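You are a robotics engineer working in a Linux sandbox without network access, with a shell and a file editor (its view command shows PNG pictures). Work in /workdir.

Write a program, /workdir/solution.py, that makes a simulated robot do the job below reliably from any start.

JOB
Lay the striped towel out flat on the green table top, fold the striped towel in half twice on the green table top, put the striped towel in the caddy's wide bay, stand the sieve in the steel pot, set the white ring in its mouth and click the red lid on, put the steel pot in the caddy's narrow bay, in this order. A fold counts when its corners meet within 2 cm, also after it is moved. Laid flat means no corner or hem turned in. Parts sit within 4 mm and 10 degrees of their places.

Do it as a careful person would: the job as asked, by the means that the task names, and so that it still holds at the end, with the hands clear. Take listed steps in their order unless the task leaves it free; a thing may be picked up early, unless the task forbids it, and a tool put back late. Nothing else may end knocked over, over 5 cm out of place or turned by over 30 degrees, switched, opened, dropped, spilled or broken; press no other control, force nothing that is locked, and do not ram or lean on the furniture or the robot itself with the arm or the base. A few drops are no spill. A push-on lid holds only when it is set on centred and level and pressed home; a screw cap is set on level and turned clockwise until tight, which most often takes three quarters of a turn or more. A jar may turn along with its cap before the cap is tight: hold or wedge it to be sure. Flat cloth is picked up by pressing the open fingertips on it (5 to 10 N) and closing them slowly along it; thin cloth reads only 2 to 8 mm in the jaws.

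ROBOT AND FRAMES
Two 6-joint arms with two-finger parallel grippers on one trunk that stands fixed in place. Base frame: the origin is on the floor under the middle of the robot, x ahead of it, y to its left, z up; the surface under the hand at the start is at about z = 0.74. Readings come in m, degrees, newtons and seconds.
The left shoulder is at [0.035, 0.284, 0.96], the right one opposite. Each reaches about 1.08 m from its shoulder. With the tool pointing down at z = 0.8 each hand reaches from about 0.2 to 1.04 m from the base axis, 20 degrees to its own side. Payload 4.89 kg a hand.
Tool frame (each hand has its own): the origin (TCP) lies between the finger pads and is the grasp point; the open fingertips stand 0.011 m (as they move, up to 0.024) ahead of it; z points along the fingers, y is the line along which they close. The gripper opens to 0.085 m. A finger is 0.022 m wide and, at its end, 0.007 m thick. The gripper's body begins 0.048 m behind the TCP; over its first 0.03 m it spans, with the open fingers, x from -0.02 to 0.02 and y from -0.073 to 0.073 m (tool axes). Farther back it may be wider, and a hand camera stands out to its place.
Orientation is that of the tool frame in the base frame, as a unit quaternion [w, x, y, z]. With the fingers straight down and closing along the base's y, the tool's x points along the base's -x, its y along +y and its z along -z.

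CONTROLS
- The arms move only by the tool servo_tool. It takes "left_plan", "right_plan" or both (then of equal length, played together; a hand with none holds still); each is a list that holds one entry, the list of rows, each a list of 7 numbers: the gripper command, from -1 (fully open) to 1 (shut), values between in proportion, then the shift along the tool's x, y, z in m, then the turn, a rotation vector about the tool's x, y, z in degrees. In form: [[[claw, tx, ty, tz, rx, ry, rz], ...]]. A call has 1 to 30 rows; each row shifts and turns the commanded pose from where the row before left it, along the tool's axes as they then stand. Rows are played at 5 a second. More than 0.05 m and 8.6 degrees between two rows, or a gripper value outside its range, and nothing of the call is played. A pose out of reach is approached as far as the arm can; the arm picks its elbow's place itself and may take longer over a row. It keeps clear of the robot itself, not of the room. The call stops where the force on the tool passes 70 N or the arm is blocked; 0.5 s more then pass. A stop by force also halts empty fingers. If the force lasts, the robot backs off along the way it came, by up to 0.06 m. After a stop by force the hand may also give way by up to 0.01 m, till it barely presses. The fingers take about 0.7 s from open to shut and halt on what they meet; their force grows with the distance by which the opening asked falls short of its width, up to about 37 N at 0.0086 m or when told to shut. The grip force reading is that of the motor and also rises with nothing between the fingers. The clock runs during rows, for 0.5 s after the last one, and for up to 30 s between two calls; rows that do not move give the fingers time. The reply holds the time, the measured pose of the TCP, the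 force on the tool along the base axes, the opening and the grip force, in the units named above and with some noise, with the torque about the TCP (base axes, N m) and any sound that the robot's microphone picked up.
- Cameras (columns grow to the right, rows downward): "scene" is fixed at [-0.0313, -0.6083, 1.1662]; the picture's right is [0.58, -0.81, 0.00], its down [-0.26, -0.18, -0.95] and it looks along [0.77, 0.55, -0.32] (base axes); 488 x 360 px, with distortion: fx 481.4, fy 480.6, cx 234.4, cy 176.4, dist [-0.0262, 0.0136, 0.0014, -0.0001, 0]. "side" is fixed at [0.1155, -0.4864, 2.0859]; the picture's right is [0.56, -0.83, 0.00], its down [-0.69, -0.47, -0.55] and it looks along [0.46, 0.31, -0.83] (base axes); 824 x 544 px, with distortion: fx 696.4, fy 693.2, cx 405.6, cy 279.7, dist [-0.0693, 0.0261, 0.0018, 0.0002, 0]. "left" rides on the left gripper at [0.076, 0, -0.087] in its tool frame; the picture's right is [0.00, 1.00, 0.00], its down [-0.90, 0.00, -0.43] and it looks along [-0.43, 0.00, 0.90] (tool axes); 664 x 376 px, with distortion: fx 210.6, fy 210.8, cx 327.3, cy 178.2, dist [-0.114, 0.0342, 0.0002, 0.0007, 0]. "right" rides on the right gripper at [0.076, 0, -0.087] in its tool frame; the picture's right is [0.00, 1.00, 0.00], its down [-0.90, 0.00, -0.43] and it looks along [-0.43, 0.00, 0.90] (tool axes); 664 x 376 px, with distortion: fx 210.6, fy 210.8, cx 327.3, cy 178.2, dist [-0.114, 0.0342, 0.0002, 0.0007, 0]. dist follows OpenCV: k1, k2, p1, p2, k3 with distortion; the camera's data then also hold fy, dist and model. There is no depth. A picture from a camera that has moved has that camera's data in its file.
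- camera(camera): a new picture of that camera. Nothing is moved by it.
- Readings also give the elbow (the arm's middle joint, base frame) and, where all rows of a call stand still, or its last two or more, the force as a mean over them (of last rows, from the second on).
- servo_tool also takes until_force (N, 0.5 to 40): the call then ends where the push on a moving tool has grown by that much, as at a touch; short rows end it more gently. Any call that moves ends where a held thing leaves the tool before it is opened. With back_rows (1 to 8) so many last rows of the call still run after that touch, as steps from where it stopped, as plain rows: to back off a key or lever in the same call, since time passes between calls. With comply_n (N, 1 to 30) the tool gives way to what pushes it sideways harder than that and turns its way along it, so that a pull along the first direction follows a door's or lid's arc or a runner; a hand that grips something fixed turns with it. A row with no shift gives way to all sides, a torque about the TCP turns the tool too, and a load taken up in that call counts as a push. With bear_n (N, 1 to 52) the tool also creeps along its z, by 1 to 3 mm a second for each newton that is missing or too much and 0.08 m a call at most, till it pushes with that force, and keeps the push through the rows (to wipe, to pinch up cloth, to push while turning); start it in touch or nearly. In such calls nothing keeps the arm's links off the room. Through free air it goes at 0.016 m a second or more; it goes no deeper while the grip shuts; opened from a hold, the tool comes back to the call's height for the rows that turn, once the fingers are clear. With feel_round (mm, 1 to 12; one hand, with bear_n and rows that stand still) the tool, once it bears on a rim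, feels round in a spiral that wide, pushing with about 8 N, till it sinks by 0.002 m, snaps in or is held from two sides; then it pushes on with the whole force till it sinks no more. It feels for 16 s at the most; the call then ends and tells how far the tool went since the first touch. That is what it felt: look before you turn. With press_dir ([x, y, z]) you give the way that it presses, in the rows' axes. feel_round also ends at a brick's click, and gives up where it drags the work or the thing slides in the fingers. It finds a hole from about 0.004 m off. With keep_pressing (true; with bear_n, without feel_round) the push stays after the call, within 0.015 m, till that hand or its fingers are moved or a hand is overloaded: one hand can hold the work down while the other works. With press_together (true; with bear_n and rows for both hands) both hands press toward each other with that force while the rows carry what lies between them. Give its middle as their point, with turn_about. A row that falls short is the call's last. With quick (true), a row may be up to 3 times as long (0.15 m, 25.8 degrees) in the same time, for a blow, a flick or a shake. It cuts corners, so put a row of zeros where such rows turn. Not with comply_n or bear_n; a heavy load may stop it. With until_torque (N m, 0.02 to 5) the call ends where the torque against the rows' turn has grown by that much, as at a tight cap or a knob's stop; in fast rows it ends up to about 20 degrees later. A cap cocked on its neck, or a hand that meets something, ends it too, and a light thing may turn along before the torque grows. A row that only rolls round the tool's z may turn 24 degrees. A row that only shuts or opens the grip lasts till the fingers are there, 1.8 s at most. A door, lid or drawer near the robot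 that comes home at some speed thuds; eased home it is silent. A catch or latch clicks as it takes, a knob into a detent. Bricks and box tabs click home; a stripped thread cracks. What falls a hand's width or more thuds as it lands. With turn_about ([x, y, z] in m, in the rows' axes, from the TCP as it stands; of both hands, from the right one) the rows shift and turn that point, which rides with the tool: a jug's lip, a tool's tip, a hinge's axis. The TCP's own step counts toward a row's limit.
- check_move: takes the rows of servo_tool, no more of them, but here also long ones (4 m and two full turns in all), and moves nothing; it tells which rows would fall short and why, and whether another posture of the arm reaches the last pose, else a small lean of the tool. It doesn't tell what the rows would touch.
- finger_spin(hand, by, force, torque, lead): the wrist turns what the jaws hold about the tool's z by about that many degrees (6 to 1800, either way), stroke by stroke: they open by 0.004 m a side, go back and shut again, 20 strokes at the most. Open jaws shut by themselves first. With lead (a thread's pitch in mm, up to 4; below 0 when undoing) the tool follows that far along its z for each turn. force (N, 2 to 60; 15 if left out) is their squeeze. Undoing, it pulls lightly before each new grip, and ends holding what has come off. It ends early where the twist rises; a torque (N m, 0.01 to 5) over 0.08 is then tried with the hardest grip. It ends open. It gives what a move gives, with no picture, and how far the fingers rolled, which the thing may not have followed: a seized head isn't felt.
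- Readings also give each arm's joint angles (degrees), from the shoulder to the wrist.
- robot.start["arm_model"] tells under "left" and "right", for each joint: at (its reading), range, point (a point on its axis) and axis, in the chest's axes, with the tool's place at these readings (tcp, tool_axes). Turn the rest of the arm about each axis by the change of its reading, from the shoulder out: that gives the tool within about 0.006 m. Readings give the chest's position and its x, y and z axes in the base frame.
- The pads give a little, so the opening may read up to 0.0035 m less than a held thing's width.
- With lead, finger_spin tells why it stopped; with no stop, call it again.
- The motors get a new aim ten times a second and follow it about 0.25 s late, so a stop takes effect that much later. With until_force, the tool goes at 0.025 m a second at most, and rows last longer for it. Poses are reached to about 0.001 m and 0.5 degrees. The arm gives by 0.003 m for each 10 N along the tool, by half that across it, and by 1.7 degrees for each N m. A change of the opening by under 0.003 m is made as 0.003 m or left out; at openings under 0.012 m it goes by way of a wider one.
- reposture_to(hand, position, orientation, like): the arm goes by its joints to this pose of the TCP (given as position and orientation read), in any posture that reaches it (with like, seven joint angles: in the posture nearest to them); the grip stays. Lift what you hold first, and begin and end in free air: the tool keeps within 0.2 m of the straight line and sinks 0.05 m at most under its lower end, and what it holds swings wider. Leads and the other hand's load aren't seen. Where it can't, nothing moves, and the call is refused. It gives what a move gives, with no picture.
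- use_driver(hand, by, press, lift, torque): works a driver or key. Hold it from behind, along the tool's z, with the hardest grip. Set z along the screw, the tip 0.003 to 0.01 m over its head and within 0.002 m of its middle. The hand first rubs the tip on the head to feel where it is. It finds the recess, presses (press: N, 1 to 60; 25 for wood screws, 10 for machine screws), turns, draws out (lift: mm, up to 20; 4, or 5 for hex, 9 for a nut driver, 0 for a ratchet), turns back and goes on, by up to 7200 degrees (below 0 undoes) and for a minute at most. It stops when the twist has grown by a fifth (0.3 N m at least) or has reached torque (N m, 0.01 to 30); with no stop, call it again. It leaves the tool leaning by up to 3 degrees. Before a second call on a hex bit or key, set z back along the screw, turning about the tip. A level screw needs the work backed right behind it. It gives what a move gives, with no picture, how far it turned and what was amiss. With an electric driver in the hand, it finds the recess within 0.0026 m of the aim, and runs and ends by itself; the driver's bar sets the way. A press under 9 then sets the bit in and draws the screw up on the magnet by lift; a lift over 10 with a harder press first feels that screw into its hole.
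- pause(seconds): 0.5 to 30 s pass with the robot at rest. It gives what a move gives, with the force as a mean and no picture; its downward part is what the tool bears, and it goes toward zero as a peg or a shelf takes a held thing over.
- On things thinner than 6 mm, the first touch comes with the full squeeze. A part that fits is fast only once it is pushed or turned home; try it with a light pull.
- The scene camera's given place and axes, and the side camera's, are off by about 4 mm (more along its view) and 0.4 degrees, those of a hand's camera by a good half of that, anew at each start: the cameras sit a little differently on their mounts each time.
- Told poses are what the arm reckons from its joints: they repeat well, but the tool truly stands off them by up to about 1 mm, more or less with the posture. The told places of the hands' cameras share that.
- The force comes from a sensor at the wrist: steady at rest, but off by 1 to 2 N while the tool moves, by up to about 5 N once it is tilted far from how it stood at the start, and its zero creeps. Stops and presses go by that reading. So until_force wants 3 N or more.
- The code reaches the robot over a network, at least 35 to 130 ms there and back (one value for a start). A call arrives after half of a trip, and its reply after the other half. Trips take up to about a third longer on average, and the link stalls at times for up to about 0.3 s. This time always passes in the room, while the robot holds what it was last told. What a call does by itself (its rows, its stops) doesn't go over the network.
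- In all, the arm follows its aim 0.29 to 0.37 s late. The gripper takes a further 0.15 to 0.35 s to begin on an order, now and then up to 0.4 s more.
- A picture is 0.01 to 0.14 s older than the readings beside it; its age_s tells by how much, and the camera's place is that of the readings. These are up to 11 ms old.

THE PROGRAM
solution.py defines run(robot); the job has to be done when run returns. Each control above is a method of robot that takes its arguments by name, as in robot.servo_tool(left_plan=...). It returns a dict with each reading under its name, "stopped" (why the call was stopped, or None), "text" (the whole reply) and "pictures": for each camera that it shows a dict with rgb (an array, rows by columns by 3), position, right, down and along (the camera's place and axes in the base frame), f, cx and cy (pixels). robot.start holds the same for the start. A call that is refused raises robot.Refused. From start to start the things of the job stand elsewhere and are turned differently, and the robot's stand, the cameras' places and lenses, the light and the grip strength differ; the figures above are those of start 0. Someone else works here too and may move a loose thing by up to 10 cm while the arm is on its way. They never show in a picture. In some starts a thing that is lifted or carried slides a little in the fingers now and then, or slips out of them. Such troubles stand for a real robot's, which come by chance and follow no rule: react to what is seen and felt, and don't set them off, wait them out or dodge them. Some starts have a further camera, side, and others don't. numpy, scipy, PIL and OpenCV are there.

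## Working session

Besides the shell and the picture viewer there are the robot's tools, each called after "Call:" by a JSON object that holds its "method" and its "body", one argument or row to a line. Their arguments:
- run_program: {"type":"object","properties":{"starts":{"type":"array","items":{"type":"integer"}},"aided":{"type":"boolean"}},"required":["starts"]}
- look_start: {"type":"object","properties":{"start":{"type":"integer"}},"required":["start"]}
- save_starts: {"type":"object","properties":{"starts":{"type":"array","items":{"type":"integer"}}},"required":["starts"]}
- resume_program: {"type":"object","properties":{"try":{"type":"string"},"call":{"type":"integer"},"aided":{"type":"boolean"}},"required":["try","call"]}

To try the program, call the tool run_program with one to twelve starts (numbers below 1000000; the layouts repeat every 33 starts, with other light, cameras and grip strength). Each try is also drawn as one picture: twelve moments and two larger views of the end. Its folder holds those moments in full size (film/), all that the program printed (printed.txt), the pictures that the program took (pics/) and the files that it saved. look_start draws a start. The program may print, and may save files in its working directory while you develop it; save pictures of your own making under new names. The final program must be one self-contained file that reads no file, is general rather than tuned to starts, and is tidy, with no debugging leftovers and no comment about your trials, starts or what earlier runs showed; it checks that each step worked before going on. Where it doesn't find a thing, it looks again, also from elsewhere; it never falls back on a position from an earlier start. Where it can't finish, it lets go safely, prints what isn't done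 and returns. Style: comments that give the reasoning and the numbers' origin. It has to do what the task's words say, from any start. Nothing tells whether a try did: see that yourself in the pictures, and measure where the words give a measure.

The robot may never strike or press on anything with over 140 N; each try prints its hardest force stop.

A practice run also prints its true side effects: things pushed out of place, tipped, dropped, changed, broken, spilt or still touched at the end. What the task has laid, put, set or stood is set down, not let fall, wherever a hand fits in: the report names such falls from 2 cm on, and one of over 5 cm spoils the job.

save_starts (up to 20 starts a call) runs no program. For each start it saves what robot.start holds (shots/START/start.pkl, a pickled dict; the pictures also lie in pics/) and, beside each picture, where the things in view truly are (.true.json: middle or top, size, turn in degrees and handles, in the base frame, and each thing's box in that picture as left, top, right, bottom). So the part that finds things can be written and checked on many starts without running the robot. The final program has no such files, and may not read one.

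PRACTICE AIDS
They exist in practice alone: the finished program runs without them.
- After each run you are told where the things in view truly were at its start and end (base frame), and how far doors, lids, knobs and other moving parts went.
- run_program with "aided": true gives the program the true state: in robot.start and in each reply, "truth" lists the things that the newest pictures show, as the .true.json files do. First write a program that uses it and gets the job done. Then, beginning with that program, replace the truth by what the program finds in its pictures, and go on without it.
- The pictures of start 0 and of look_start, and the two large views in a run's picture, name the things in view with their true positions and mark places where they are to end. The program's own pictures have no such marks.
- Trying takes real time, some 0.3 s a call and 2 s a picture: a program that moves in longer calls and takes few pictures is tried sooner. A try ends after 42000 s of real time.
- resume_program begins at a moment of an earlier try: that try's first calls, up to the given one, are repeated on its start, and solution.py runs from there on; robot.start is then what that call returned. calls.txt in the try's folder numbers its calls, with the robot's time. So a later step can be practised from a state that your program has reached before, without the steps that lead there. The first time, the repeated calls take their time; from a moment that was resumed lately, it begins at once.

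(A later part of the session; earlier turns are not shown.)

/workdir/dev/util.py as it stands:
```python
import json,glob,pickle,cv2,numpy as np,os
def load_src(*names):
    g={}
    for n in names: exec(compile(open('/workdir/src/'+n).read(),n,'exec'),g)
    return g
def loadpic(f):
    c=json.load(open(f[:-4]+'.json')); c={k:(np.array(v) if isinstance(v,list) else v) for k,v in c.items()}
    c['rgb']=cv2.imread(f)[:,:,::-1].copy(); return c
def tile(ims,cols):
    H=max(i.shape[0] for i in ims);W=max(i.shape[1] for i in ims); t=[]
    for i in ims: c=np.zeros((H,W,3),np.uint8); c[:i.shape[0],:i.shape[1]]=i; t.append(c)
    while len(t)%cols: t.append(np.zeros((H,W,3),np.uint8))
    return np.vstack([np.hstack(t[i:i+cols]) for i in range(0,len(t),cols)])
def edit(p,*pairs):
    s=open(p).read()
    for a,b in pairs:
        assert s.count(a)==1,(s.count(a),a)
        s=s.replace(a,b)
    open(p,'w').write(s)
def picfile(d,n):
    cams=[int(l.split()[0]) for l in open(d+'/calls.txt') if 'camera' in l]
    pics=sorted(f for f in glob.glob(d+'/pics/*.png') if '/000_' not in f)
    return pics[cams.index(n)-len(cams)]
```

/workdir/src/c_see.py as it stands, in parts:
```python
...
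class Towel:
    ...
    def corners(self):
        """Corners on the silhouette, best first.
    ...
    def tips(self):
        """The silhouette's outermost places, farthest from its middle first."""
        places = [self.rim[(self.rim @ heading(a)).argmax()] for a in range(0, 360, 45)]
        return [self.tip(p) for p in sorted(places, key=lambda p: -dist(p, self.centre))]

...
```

```bash
cd /workdir && ls runs/054_start384/pics | head -60; tail -n +40 /tmp/seq384.txt | cut -c1-120 | tail -75; sed -n 398,585p solution.py
```

```text
000_left.json
000_left.png
000_right.json
000_right.png
000_scene.json
000_scene.png
000_side.json
000_side.png
002_left.json
002_left.png
004_left.json
004_left.png
013_right.json
013_right.png
026_left.json
026_left.png
028_left.json
028_left.png
040_left.json
040_left.png
043_left.json
043_left.png
044_right.json
044_right.png
061_left.json
061_left.png
065_left.json
065_left.png
066_right.json
066_right.png
076_left.json
076_left.png
077_right.json
077_right.png
084_left.json
084_left.png
091_left.json
091_left.png
093_left.json
093_left.png
096_left.json
096_left.png
105_left.json
105_left.png
110_left.json
110_left.png
112_left.json
112_left.png
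121_right.json
121_right.png
127_left.json
127_left.png
134_left.json
134_left.png
142_left.json
142_left.png
149_left.json
149_left.png
156_left.json
156_left.png
266 501.5 s camera [137. 148. 152. 175.] misfit 31.4 [] recess -10.9 curled 
272 513.0 s camera [136. 148. 155. 175.] misfit 32.6 [] recess -9.4 curled 
278 524.8 s camera [137. 148. 153. 174.] misfit 31.3 [] recess -10.6 curled 
284 535.9 s camera [137. 148. 152. 175.] misfit 31.4 [] recess -11.2 curled 
290 547.1 s camera [137. 149. 153. 175.] misfit 31.5 [] recess -10.5 curled 
296 558.1 s camera [138. 150. 150. 177.] misfit 32.4 [] recess -10.8 curled 
302 569.1 s camera [136. 150. 151. 177.] misfit 32.7 [] recess -10.9 curled 
309 579.4 s camera [136. 148. 153. 174.] misfit 31.3 [] recess -11.3 curled 
315 590.7 s camera [137. 151. 151. 179.] misfit 33.5 [] recess -10.9 curled 
323 608.4 s camera [137. 150. 150. 178.] misfit 33.4 [] recess -10.9 curled 
329 619.3 s camera [137. 150. 154. 176.] misfit 34.1 [] recess -9.8 curled 
335 630.2 s camera [137. 150. 154. 175.] misfit 33.2 [] recess -9.2 curled 
341 641.1 s camera [138. 149. 156. 176.] misfit 33.8 [] recess -8.7 curled 
347 652.1 s camera [138. 150. 154. 176.] misfit 34.1 [] recess -8.5 curled 
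353 662.9 s camera [137. 152. 154. 177.] misfit 35.2 [] recess -8.5 curled 
359 674.1 s camera [138. 146. 167. 169.] misfit 40.4 [] recess -8.5 curled 
365 685.9 s camera [136. 149. 159. 176.] misfit 35.6 [] recess -8.5 curled 
371 697.2 s camera [138. 149. 155. 176.] misfit 34.5 [] recess -9.0 curled 
377 708.0 s camera [138. 148. 156. 177.] misfit 34.5 [] recess -9.2 curled 
383 719.1 s camera [138. 149. 161. 175.] misfit 35.4 [] recess -8.4 curled 
389 730.0 s camera [138. 149. 157. 178.] misfit 35.2 [] recess -8.5 curled 
396 740.6 s camera [138. 149. 153. 176.] misfit 32.3 [] recess -8.8 curled 
402 751.6 s camera [138. 147. 160. 173.] misfit 35.7 [] recess -9.0 curled 
408 762.5 s camera [138. 149. 154. 176.] misfit 33.7 [] recess -8.6 curled 
414 774.6 s camera [138. 147. 160. 173.] misfit 35.4 [] recess -9.2 curled 
420 785.6 s camera [137. 151. 155. 177.] misfit 34.6 [] recess -9.0 curled 
426 797.3 s camera [138. 150. 154. 176.] misfit 33.6 [] recess -8.6 curled 
432 808.2 s camera [137. 148. 160. 174.] misfit 35.0 [] recess -9.1 curled 
438 820.1 s camera [138. 149. 154. 176.] misfit 33.2 [] recess -8.6 curled 
446 838.8 s camera [137. 149. 155. 176.] misfit 32.4 [] recess -9.4 curled 
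452 849.5 s camera [137. 151. 155. 177.] misfit 35.8 [] recess -8.5 curled 
458 860.8 s camera [138. 149. 155. 177.] misfit 34.4 [] recess -7.9 curled 
464 872.1 s camera [138. 147. 159. 173.] misfit 34.3 [] recess -9.1 curled 
470 884.7 s camera [137. 148. 160. 173.] misfit 34.5 [] recess -9.2 curled 
476 895.5 s camera [137. 151. 156. 177.] misfit 35.6 [] recess -7.8 curled 
482 906.5 s camera [138. 145. 161. 174.] misfit 34.4 [] recess -8.7 curled 
489 917.1 s camera [137. 148. 149. 177.] misfit 30.1 [] recess -11.5 curled 
495 928.1 s camera [137. 149. 154. 177.] misfit 32.1 [] recess -10.2 curled 
501 938.6 s camera [137. 148. 155. 176.] misfit 33.6 [] recess -9.5 curled 
507 949.5 s camera [139. 149. 152. 179.] misfit 34.5 [] recess -8.6 curled 
513 960.3 s camera [138. 148. 150. 178.] misfit 32.0 [] recess -10.7 curled 
520 971.0 s camera [137. 138. 155. 184.] misfit 32.8 [] recess -10.2 curled 
527 988.8 s camera [ 98. 148. 339. 426.] misfit 33.2 [] recess  curled 
532 998.8 s camera [150. 156. 169. 178.] misfit 86.3 [] recess inf curled 
539 1015.8 s camera [132. 138. 301. 432.] misfit 30.4 [] recess  curled 
544 1025.3 s camera [132. 142. 149. 172.] misfit 44.4 [] recess 31.7 curled 
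551 1043.9 s camera [190. 190. 378. 378.] misfit 135.4 [] recess  curled 
556 1053.9 s camera [153. 166. 188. 196.] misfit 64.4 [] recess 91.9 curled 
563 1074.0 s camera [187. 187. 553. 553.] misfit 115.0 [] recess  curled 
572 1095.2 s camera [281. 281. 349. 349.] misfit 152.7 [] recess  curled 2
574 1097.4 s camera [280. 280. 351. 351.] misfit 153.8 [] recess  curled 2
583 1121.2 s camera [257. 277. 281. 339.] misfit 10.9 [] recess  curled 2
585 1122.5 s camera [263. 277. 280. 342.] misfit 13.9 [] recess  curled 2
587 1123.8 s camera [257. 277. 281. 341.] misfit 15.3 [] recess  curled 2
589 1125.1 s camera [258. 277. 281. 341.] misfit 15.1 [] recess  curled 2
596 1142.2 s camera [156. 204. 614. 633.] misfit 125.6 [] recess  curled 
605 1165.3 s camera [226. 226. 502. 502.] misfit 129.7 [] recess  curled 
613 1177.6 s camera [226. 226. 504. 504.] misfit 129.7 [] recess  curled 
622 1200.2 s camera [274. 274. 409. 420.] misfit 6.0 [1] recess  curled 0
638 1232.4 s camera [272. 280. 413. 416.] misfit 8.0 [1] recess  curled 0
656 1263.9 s camera [138. 139. 419. 424.] misfit 6.8 [2] recess  curled 
662 1275.8 s camera [138. 140. 419. 422.] misfit 4.8 [2] recess  curled 
676 1302.7 s camera [140. 144. 213. 214.] misfit 7.4 [4] recess 1.3 curled 
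684 1318.6 s camera [140. 144. 212. 212.] misfit 4.1 [4] recess 3.0 curled 
    return np.array([(u, v) for u in us for v in vs]) / 1000


class Corner:
    """A corner of the towel, with the directions in which its short and its long hem leave it."""

    def __init__(self, xy, short, long, score):
        self.xy, self.short, self.long, self.score = xy, short, long, score
        self.inward = unit(short + long)


class Towel:
    """The towel's silhouette in a map: the blob of cloth that has most blue."""

    def __init__(self, view):
        self.view = view
        top = view.top()
        cloth = view.cloth() & top
        self.blue = cloth & (view.warm < -0.25) & (view.green < 0.6)
        # In a heap the stripes may all be hidden; then the largest bright blob is taken.
        bright = cloth & (view.light > 0.25)
        worth = [((b & self.blue).sum() + 0.02 * (b & bright).sum(), b) for b in blobs(cloth, 0.004 / view.cell ** 2)]
        merit, best = max(worth, key=lambda w: w[0], default=(0, None))
        self.found = merit * view.cell ** 2 > 1e-4
        if not self.found:
            return
        self.mask = filled(best)
        self.blue &= self.mask
        self.white = self.mask & ~self.blue
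        self.bare = view.seen & ~self.mask
        self.rim = view.place(outline(self.mask))
        self.area = self.mask.sum() * view.cell ** 2
        self.centre = view.xy[self.mask].mean(0)
        self.whole = not (grow(self.mask, 4) & ~view.seen).any()
        self.obstacles = shrink(top & view.seen & ~view.table & ~grow(self.mask, view.px(0.008)), 1)

    def share(self, layer, origin, u, v, points):
        """The share of a patch (in the axes u and v from origin) that lies on the layer."""
        return float(self.view.sample(layer, origin + points[:, :1] * u + points[:, 1:] * v).mean())

    def corners(self):
        """Corners on the silhouette, best first.

        A corner shows a white hem, then the stripes running out at the long hem, and table along
        both hems. That pattern is tried at every convex place of the rim, in every direction and
        mirrored; the product of the parts' shares is the score.
        """
        inner = np.arange(5, 30, 6)
        parts = [(self.white, patch(inner, (5, 10, 15, 20)), 1.0),
                 (self.blue, patch(inner, (28, 31, 46, 49)), 0.85),
                 (self.white, patch(inner, (59, 65)), 1.0),
                 (self.bare, patch(np.arange(-2, 32, 6), (-5, -10)), 1.0),
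                 (self.bare, patch((-5, -10), np.arange(0, 54, 7)), 1.0)]
        ring = np.array([heading(a) for a in range(0, 360, 20)]) * 0.012
        convex = self.view.sample(self.mask, self.rim[:, None] + ring).mean(1) < 0.42
        spots = self.rim[convex]
        angles = np.arange(0, 360, 6)
        u = np.array([heading(a) for a in angles] * 2)
        v = np.array([heading(a + side) for side in (90, -90) for a in angles])
        score = np.ones((len(spots), len(u)))
        for layer, points, full in parts:
            offsets = points[None, :, :1] * u[:, None] + points[None, :, 1:] * v[:, None]
            score *= np.minimum(1, self.view.sample(layer, spots[:, None, None] + offsets).mean(-1) / full)
        out = []
        while score.size and score.max() > 0.3:
            i = score.max(1).argmax()
            near = np.linalg.norm(spots - spots[i], axis=1) < 0.03
            best = score[i].max()
            # Neighbouring places and directions that fit about as well are averaged.
            same = (u @ u[score[i].argmax()] > 0.9) & (v @ v[score[i].argmax()] > 0.9)
            weight = np.maximum(score - 0.85 * best, 0) * near[:, None] * same
            short = unit(weight.sum(0) @ u)
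            out.append(Corner(weight.sum(1) @ spots / weight.sum(), short, unit(weight.sum(0) @ v), best))
            score[near] = 0
        return out

    def tip(self, xy):
        """A place on the rim as a makeshift corner that points away from the cloth round it."""
        near = self.view.xy[self.mask & (np.linalg.norm(self.view.xy - xy, axis=-1) < 0.04)]
        inward = bearing(near.mean(0) - xy)
        return Corner(np.asarray(xy, float), heading(inward - 45), heading(inward + 45), 0.0)

    def tips(self):
        """The silhouette's outermost places, farthest from its middle first."""
        places = [self.rim[(self.rim @ heading(a)).argmax()] for a in range(0, 360, 45)]
        return [self.tip(p) for p in sorted(places, key=lambda p: -dist(p, self.centre))]

    def stripe_run(self, corner):
        """How much of the two stripes runs on unbroken from a corner; 1 is the whole short hem."""
        _, labels = cv2.connectedComponents(self.blue.astype(np.uint8), connectivity=4)
        points = patch((10, 20, 30), np.arange(22, 58, 2))
        own = np.unique(self.view.sample(labels,
                                         corner.xy + points[:, :1] * corner.short + points[:, 1:] * corner.long))
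        run = (self.view.xy[np.isin(labels, own[own > 0])] - corner.xy) @ corner.short
        counts = np.histogram(run, np.arange(0.01, TOWEL_SHORT - 0.02, 0.01))[0]
        return float(np.minimum(1, counts / max(1, 0.85 * np.median(counts[:8]))).mean())

    def long_hems(self, corners):
        """Pairs (left, right) of corners with a straight long hem between them, best first.

        The far end need not look like a corner: it is enough that the silhouette comes to a point
        there. Of two flaps, the one whose stripes are whole lies on top and lifts off freely.
        """
        out = []
        for c in corners:
            if c.score < 0.45:
                continue
            reach = (self.rim - c.xy) @ c.long
            reach[np.abs((self.rim - c.xy) @ c.short) > 0.065] = 0
            ends = [e for e in corners if abs(dist(e.xy, c.xy) - TOWEL_LONG) < 0.025 and e.score > 0.45
                    and unit(e.xy - c.xy) @ c.long > 0.98 and e.long @ c.long < -0.9]
            end = ends[0] if ends else self.tip(self.rim[reach.argmax()])
            along = unit(end.xy - c.xy)
            inward = across(along) * np.sign(across(along) @ c.short)
            covered = self.share(self.mask, c.xy, along, inward, patch(np.arange(30, 350, 10), (18,)))
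            striped = self.share(self.blue, end.xy, -along, inward, patch(np.arange(15, 70, 3), (0, 6, 12, 18)))
            # An end that shows stripes may be curled in further than one that doesn't.
            if not (-0.06 if striped > 0.07 else -0.03) < dist(end.xy, c.xy) - TOWEL_LONG < 0.04 or covered < 0.9:
                continue
            end = Corner(end.xy, inward, -along, end.score)
            merit = 0.2 * c.score + end.score + 6 * self.stripe_run(c) + 0.2 * (striped > 0.07)
            # The hem that trailed behind in the last lay is the near one, and the likelier to be clean.
            merit += 0.4 * (inward[0] > 0.9) - 30 * max(0, TOWEL_LONG + 0.005 - dist(end.xy, c.xy)) * (end.score > 0)
            if abs(along[1]) > 0.3:
                out.append((merit, sorted((c, end), key=lambda k: -k.xy[1])))
        return [pair for _, pair in sorted(out, key=lambda o: -o[0])]

    def frame(self):
        """The corners of the four-sided figure fitted to the rim: near right, near left, far left,
        far right. Lines are fitted to the middle of each side, as the corners are blurred."""
        box = cv2.boxPoints(cv2.minAreaRect((self.rim * 1000).astype(np.float32))).astype(float) / 1000
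        box = box[np.argsort([bearing(p - box.mean(0)) % 360 for p in box])][[2, 1, 0, 3]]
        lines = []
        for a, b in zip(box, np.roll(box, -1, 0)):
            u = unit(b - a)
            along, off = (self.rim - a) @ u / dist(a, b), np.abs((self.rim - a) @ across(u))
            side = self.rim[(along > 0.05) & (along < 0.95) & (off < 0.025)]
            if len(side) < 5:
                return box
            ux, uy, x, y = cv2.fitLine((side * 1000).astype(np.float32), cv2.DIST_L1, 0, 0.01, 0.01).ravel()
            if abs(u @ [ux, uy]) < 0.8:
                return box
            lines.append((across([ux, uy]), across([ux, uy]) @ [x, y] / 1000))
        return np.array([np.linalg.solve([m[0], n[0]], [m[1], n[1]]) for m, n in zip(lines[-1:] + lines, lines)], float)

    def misfit(self):
        """How far the rim falls short of the fitted figure, anywhere along it."""
        frame = self.frame()
        sides = np.concatenate([np.linspace(a, b, 30) for a, b in zip(frame, np.roll(frame, -1, 0))])
        return np.linalg.norm(sides[:, None] - self.rim, axis=-1).min(1).max()

    def curled(self):
        """The corners of the fitted figure at which a corner's pattern doesn't show. Flat ones score
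        0.5 and more as a rule, those that are turned up or under 0.38 at most."""
        frame, clean = self.frame(), [c.xy for c in self.corners() if c.score > 0.4]
        return [Corner(p, unit(frame[3 - i] - p), unit(frame[i ^ 1] - p), 0.0)
                for i, p in enumerate(frame) if all(dist(p, xy) > 0.025 for xy in clean)]

    def shaped(self, layers, ragged=0.0):
        """Whether the silhouette is that of the flat towel (1 layer) or of a neat fold (2 or 4), or falls
        short of it by no more than `ragged`. A hem that misses its mate by 2 cm makes the folded side 1 cm longer."""
        frame = self.frame()
        sides = np.sort(np.linalg.norm(frame - np.roll(frame, -1, 0), axis=1))
        # Blur adds 4 to 9 mm all round, and the towel stays a little stretched where it is laid.
        wanted = 1.03 * np.repeat([TOWEL_SHORT / min(layers, 2), TOWEL_LONG / max(layers / 2, 1)], 2)
        over = {1: (0.022, 0.022), 2: (0.009, 0.023), 4: (0.011, 0.013)}[layers]
        fits = (sides > wanted - 0.014 - ragged / 2).all() and (sides < wanted + np.repeat(over, 2)).all()
        # The hems of more layers are more ragged. Of the 2 cm between the corners, the top one may
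        # take up 16 mm by standing high, which leaves 12 mm for falling short.
        return (fits and self.misfit() < {1: 0.01, 2: 0.013, 4: 0.017}[layers] + ragged
                and (layers < 4 or self.recess() < 0.012))

    def open_end(self):
        """The direction in which the twice folded towel has its hems: that of its stripes."""
        a, b, c, d = self.frame()
        length = unit(max((b + c - a - d, c + d - a - b), key=np.linalg.norm))
        return length if ((self.view.xy[self.blue] - self.centre) @ length).sum() > 0 else -length

    def recess(self):
        """How far the top layer of the twice folded towel ends short of those under it, at either side."""
        axes = np.array([self.open_end(), across(self.open_end())]).T
        cloth, blue = [(self.view.xy[layer] - self.centre) @ axes for layer in (self.mask, self.blue)]
        gaps = []
        for side in (-0.045, 0.045):
            ends = [points[np.abs(points[:, 1] - side) < 0.015, 0] for points in (cloth, blue)]
            if not all(map(len, ends)):
                return np.inf
            gaps.append(np.percentile(ends[0], 99.5) - np.percentile(ends[1], 98) - STRIPES[0])
```

```bash
cd /workdir && cat dev/seq.py; ls runs/054_start384/pics/*.png | wc -l; ls runs/054_start384/pics/*.png | sed 's/.*\///' | tr '\n' ' '; ls dev | tr '\n' ' '
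```

```text
"""montage of all top views of the towel in an (unaided) run: python3 dev/seq.py 053_start375"""
import sys; sys.path.insert(0,'/workdir/dev')
from util import *
g=load_src('a_geom.py','b_move.py','c_see.py'); g['log']=lambda *a,**k:None; g['VAR']={}
d='runs/'+sys.argv[1]
lines=[l for l in open(d+'/calls.txt') if 'camera' in l]
ims=[]
for l in lines:
    c=int(l.split()[0]); p=loadpic(picfile(d,c))
    if p['position'][2]<1.03 or p['position'][1]<-0.0 : continue
    v=g['Map'](p,0.744); t=g['Towel'](v)
    if not t.found: continue
    fr=t.frame(); s=np.sort(np.linalg.norm(fr-np.roll(fr,-1,0),axis=1))
    sh=[k for k in (1,2,4) if t.shaped(k)]
    print(l.strip()[:40],(s*1000).round(0),'misfit',round(t.misfit()*1000,1),sh,'recess',round(t.recess()*1000,1) if s[3]<0.26 else '', 'curled',len(t.curled()) if s[0]>0.24 else '')
    im=v.rgb[30:300,200:520,::-1].copy(); cv2.putText(im,f'{c} {sh}',(3,14),0,0.5,(0,0,255),1); ims.append(im)
cv2.imwrite(sys.argv[2] if len(sys.argv)>2 else 'dev/m.png',tile(ims,6))
146
000_left.png 000_right.png 000_scene.png 000_side.png 002_left.png 004_left.png 013_right.png 026_left.png 028_left.png 040_left.png 043_left.png 044_right.png 061_left.png 065_left.png 066_right.png 076_left.png 077_right.png 084_left.png 091_left.png 093_left.png 096_left.png 105_left.png 110_left.png 112_left.png 121_right.png 127_left.png 134_left.png 142_left.png 149_left.png 156_left.png 162_left.png 169_left.png 176_left.png 183_left.png 189_left.png 196_left.png 202_left.png 209_left.png 216_left.png 222_left.png 229_left.png 235_left.png 243_left.png 249_left.png 256_left.png 263_left.png 270_left.png 276_left.png 283_left.png 289_left.png 296_left.png 302_left.png 309_left.png 315_left.png 321_left.png 328_left.png 334_left.png 341_left.png 347_left.png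 354_left.png 361_left.png 369_left.png 375_left.png 382_left.png 388_left.png 394_left.png 401_left.png 407_left.png 413_left.png 420_left.png 426_left.png 432_left.png 439_left.png 446_left.png 452_left.png 458_left.png 465_left.png 471_left.png 477_left.png 483_left.png 490_left.png 498_left.png 504_left.png 511_left.png 517_left.png 523_left.png 529_left.png 536_left.png 543_left.png 549_left.png 555_left.png 561_left.png 568_left.png 575_left.png 582_right.png 587_left.png 595_right.png 600_left.png 607_right.png 612_left.png 620_right.png 629_left.png 631_left.png 641_left.png 643_left.png 645_left.png 647_left.png 654_right.png 663_left.png 672_left.png 681_left.png 684_left.png 685_right.png 697_left.png 700_left.png 701_right.png 710_left.png 711_right.png 716_left.png 722_left.png 724_left.png 732_left.png 737_left.png 739_left.png 745_left.png 748_right.png 750_right.png 761_right.png 763_right.png 765_right.png 767_right.png 769_right.png 771_right.png 778_right.png 785_right.png 787_right.png 793_right.png 801_right.png 803_right.png 810_right.png 815_right.png 826_right.png 828_right.png 830_right.png 832_right.png 841_right.png # notes (dev only)
base0.py base1.py bay.py build.py c_see_049.py calib.py calib2.py chk.py corn.py crop.py d_towel_019.py d_towel_020.py d_towel_023.py d_towel_024.py d_towel_025.py d_towel_026.py d_towel_027.py d_towel_033.py d_towel_037.py d_towel_045.py d_towel_049.py dbg_trials_026.py dog.py e1.py e2.py e3.py e4.py e5.py e6.py e7.py e_parts_see_038.py endz.py f1.py f1b.py f1stat.py f2.py f2b.py f_parts_038.py fake.py fake2.py final_038.py final_053.py final_054.py fingers.py fingers2.py flat2.pkl flat2.py flatstat.py flaws.py flawstat.pkl flawstat.py grabs.py hangs.py hems.py hstat.py inbay.py incaddy.py ir.py kin.py l.sh lane.py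 lastlay.py lowview.py m.png m2.png m375.png m376.png m377.png m378.png m379.png m381.png m384.png m385.png m386.png m388.png mont.py offs.py offs2.py old_d_towel.py p1.py p2.py p5.py p6.py pick.py pick2.py pick3.py ps.sh r1.py r2.py r3.py s.sh scooppics.py scoopw.pkl scoopw.py seq.py stack.py stage.py story.py t1.py t2.py t3.py t4.py tip.py track.py track2.py trials.py unc.py util.py x1.py x2.py 
```

```bash
cd /workdir && cat dev/util.py; cat > /tmp/look384.py <<'E'
import sys; sys.path.insert(0,'/workdir/dev')
from util import *
g=load_src('a_geom.py','b_move.py','c_see.py','d_towel.py'); g['log']=lambda *a,**k:None; g['VAR']={}
d='runs/054_start384'
ims=[]
for c in (87,96,101,107,114,120,126,150,323,446,513,520,527,532):
    p=loadpic(picfile(d,c))
    v=g['Map'](p,0.744); t=g['Towel'](v)
    cs=t.corners()+t.tips()
    print(c,[(tuple((k.xy*1000).round().astype(int).tolist()),round(float(k.score),2)) for k in cs[:5]], round(t.area,4))
    im=cv2.resize(v.rgb[30:230,200:440,::-1].copy(),None,fx=1.5,fy=1.5); cv2.putText(im,f'{c}',(3,14),0,0.5,(0,0,255),1); ims.append(im)
cv2.imwrite('/tmp/a.png',tile(ims,5))
E
python3 /tmp/look384.py
```

```text
import json,glob,pickle,cv2,numpy as np,os
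def load_src(*names):
    g={}
    for n in names: exec(compile(open('/workdir/src/'+n).read(),n,'exec'),g)
    return g
def loadpic(f):
    c=json.load(open(f[:-4]+'.json')); c={k:(np.array(v) if isinstance(v,list) else v) for k,v in c.items()}
    c['rgb']=cv2.imread(f)[:,:,::-1].copy(); return c
def tile(ims,cols):
    H=max(i.shape[0] for i in ims);W=max(i.shape[1] for i in ims); t=[]
    for i in ims: c=np.zeros((H,W,3),np.uint8); c[:i.shape[0],:i.shape[1]]=i; t.append(c)
    while len(t)%cols: t.append(np.zeros((H,W,3),np.uint8))
    return np.vstack([np.hstack(t[i:i+cols]) for i in range(0,len(t),cols)])
def edit(p,*pairs):
    s=open(p).read()
    for a,b in pairs:
        assert s.count(a)==1,(s.count(a),a)
        s=s.replace(a,b)
    open(p,'w').write(s)
def picfile(d,n):
    cams=[int(l.split()[0]) for l in open(d+'/calls.txt') if 'camera' in l]
    pics=sorted(f for f in glob.glob(d+'/pics/*.png') if '/000_' not in f)
    return pics[cams.index(n)-len(cams)]
87 [((872, 124), 1.0), ((847, 256), 1.0), ((874, 126), 0.0), ((870, 122), 0.0), ((638, 228), 0.0)] 0.0307
96 [((794, 666), 0.0), ((796, 664), 0.0), ((770, 648), 0.0), ((740, 242), 0.0), ((754, 244), 0.0)] 0.0328
101 [((763, 453), 0.35), ((762, 454), 0.0), ((766, 450), 0.0), ((754, 234), 0.0), ((748, 234), 0.0)] 0.0212
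107 [((763, 453), 0.46), ((762, 454), 0.0), ((764, 452), 0.0), ((754, 234), 0.0), ((748, 234), 0.0)] 0.0211
114 [((772, 452), 0.49), ((772, 452), 0.0), ((774, 450), 0.0), ((754, 234), 0.0), ((746, 234), 0.0)] 0.0213
120 [((772, 452), 0.58), ((772, 452), 0.0), ((774, 450), 0.0), ((756, 234), 0.0), ((746, 234), 0.0)] 0.0214
126 [((775, 452), 0.62), ((774, 454), 0.0), ((776, 452), 0.0), ((754, 234), 0.0), ((746, 234), 0.0)] 0.0215
150 [((774, 452), 0.6), ((774, 452), 0.0), ((776, 450), 0.0), ((754, 234), 0.0), ((748, 234), 0.0)] 0.0215
323 [((776, 452), 0.6), ((776, 452), 0.0), ((778, 450), 0.0), ((754, 234), 0.0), ((746, 234), 0.0)] 0.0216
446 [((778, 452), 0.71), ((776, 454), 0.0), ((778, 452), 0.0), ((754, 234), 0.0), ((748, 234), 0.0)] 0.0216
513 [((777, 453), 0.7), ((776, 454), 0.0), ((778, 452), 0.0), ((754, 234), 0.0), ((746, 234), 0.0)] 0.0216
520 [((768, 454), 0.41), ((768, 454), 0.0), ((770, 452), 0.0), ((752, 232), 0.0), ((750, 232), 0.0)] 0.0215
527 [((662, 354), 0.32), ((812, 688), 0.0), ((812, 688), 0.0), ((830, 634), 0.0), ((756, 644), 0.0)] 0.0372
532 [((822, 440), 0.0), ((800, 452), 0.0), ((822, 274), 0.0), ((822, 274), 0.0), ((662, 346), 0.0)] 0.0199
```

View /tmp/a.png

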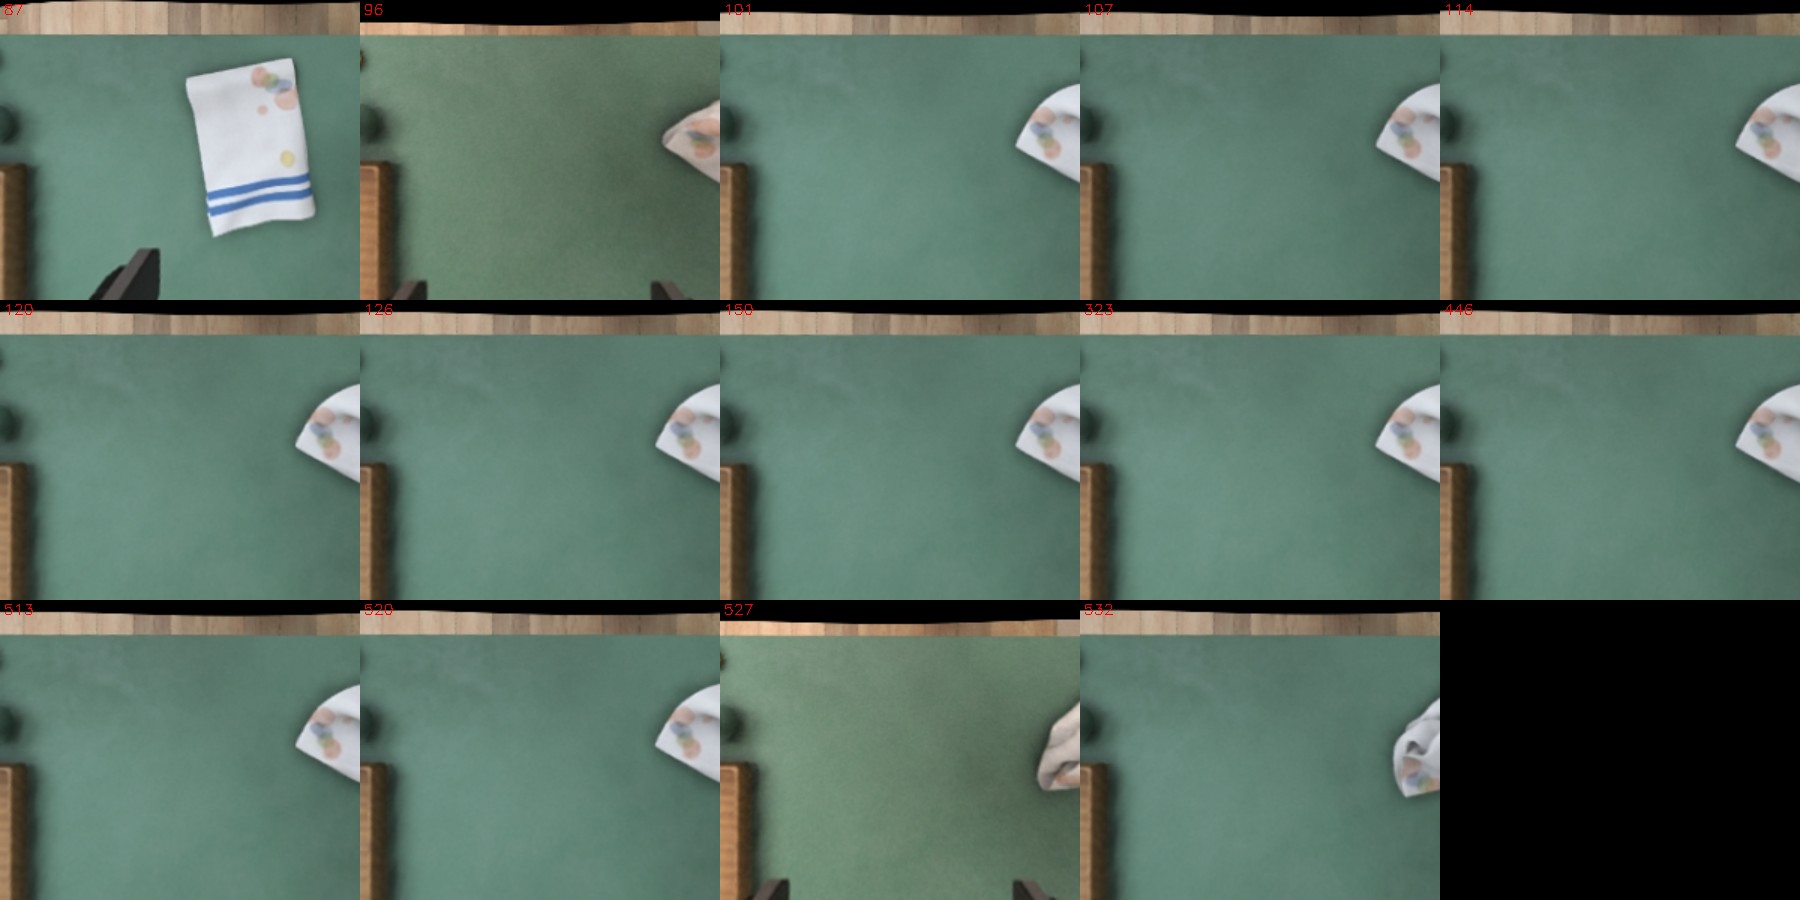

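```bash
cd /workdir && sed -i 's/v.rgb\[30:230,200:440,::-1\]/v.rgb[50:230,370:570,::-1]/; s/fx=1.5,fy=1.5/fx=2,fy=2/; s/for c in (87,96,101,107,114,120,126,150,323,446,513,520,527,532)/for c in (96,101,114,150,323,513,520,532)/; s/tile(ims,5)/tile(ims,4)/' /tmp/look384.py && python3 /tmp/look384.py >/dev/null; ls runs/054_start384/film; cat runs/054_start384/printed.txt | head -30 | cut -c1-400
```

```text
00_0s.png
01_58s.png
02_94s.png
03_155s.png
04_246s.png
05_343s.png
06_528s.png
07_693s.png
08_856s.png
09_1056s.png
10_1237s.png
11_1484s.png
The job is done.
```

View /tmp/a.png

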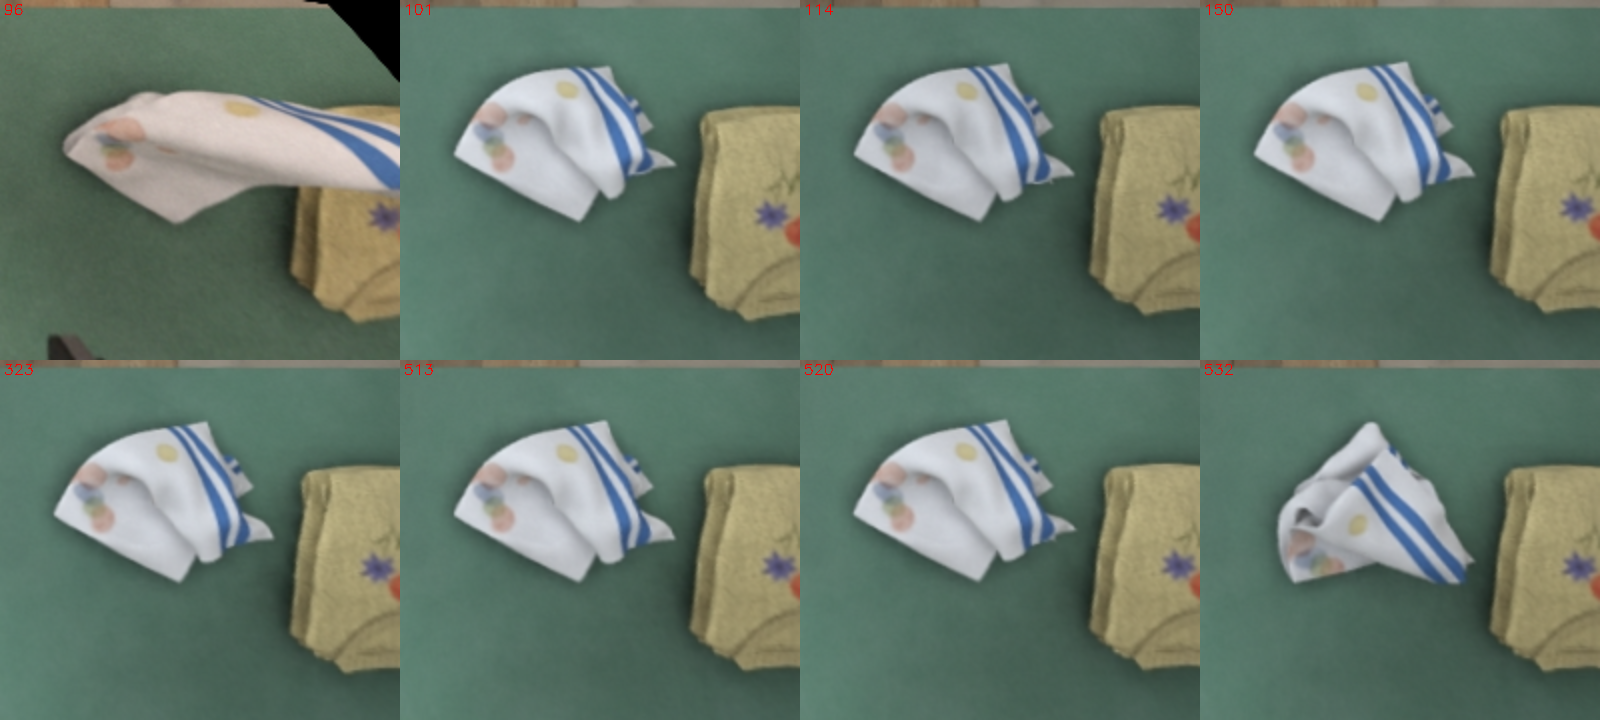

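```bash
cd /workdir && awk '$2+0>135 && $2+0<215' runs/054_start379/calls.txt | tr '\n' ';'; echo; cat > /tmp/look379.py <<'E'
import sys; sys.path.insert(0,'/workdir/dev')
from util import *
g=load_src('a_geom.py','b_move.py','c_see.py','d_towel.py'); g['log']=lambda *a,**k:None; g['VAR']={}
d='runs/054_start379'
ims=[]
for l in open(d+'/calls.txt'):
    if 'camera' not in l: continue
    c,t=int(l.split()[0]),float(l.split()[1])
    if not 100<t<215: continue
    f=picfile(d,c); p=loadpic(f)
    print(c,t,f[-9:],p['position'].round(3))
    v=g['Map'](p,0.744)
    im=v.rgb[10:330,60:500,::-1].copy(); cv2.putText(im,f'{c} {t}',(3,14),0,0.5,(0,0,255),1); ims.append(im)
cv2.imwrite('/tmp/a.png',tile(ims,4))
E
python3 /tmp/look379.py
```

```text
65 135.4 s servo_tool;66 137.8 s servo_tool;67 142.8 s servo_tool;68 145.7 s servo_tool;69 148.1 s servo_tool;70 148.2 s camera;71 149.3 s servo_tool;72 151.7 s servo_tool;73 153.9 s servo_tool;74 161.4 s servo_tool;75 162.5 s pause;76 164.9 s servo_tool;77 167.6 s servo_tool;78 167.7 s camera;79 171.3 s servo_tool;80 173.5 s servo_tool;81 176.7 s servo_tool;82 179.4 s servo_tool;83 180.7 s servo_tool;84 185.6 s servo_tool;85 188.6 s servo_tool;86 191.0 s servo_tool;87 191.1 s camera;88 192.1 s servo_tool;89 194.3 s servo_tool;90 194.4 s camera;91 194.6 s camera;92 196.2 s servo_tool;93 198.3 s servo_tool;94 199.6 s servo_tool;95 201.7 s servo_tool;96 204.1 s servo_tool;97 207.2 s servo_tool;98 211.2 s servo_tool;99 214.0 s servo_tool;
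49 100.1 right.png [ 0.776 -0.095  0.892]
54 110.9 _left.png [0.661 0.137 1.105]
61 126.7 right.png [0.696 0.067 1.084]
70 148.2 _left.png [0.693 0.138 1.135]
78 167.7 _left.png [0.695 0.138 1.135]
87 191.1 _left.png [0.694 0.139 1.137]
90 194.4 _left.png [0.659 0.395 0.903]
91 194.6 right.png [ 0.674 -0.125  0.901]
```

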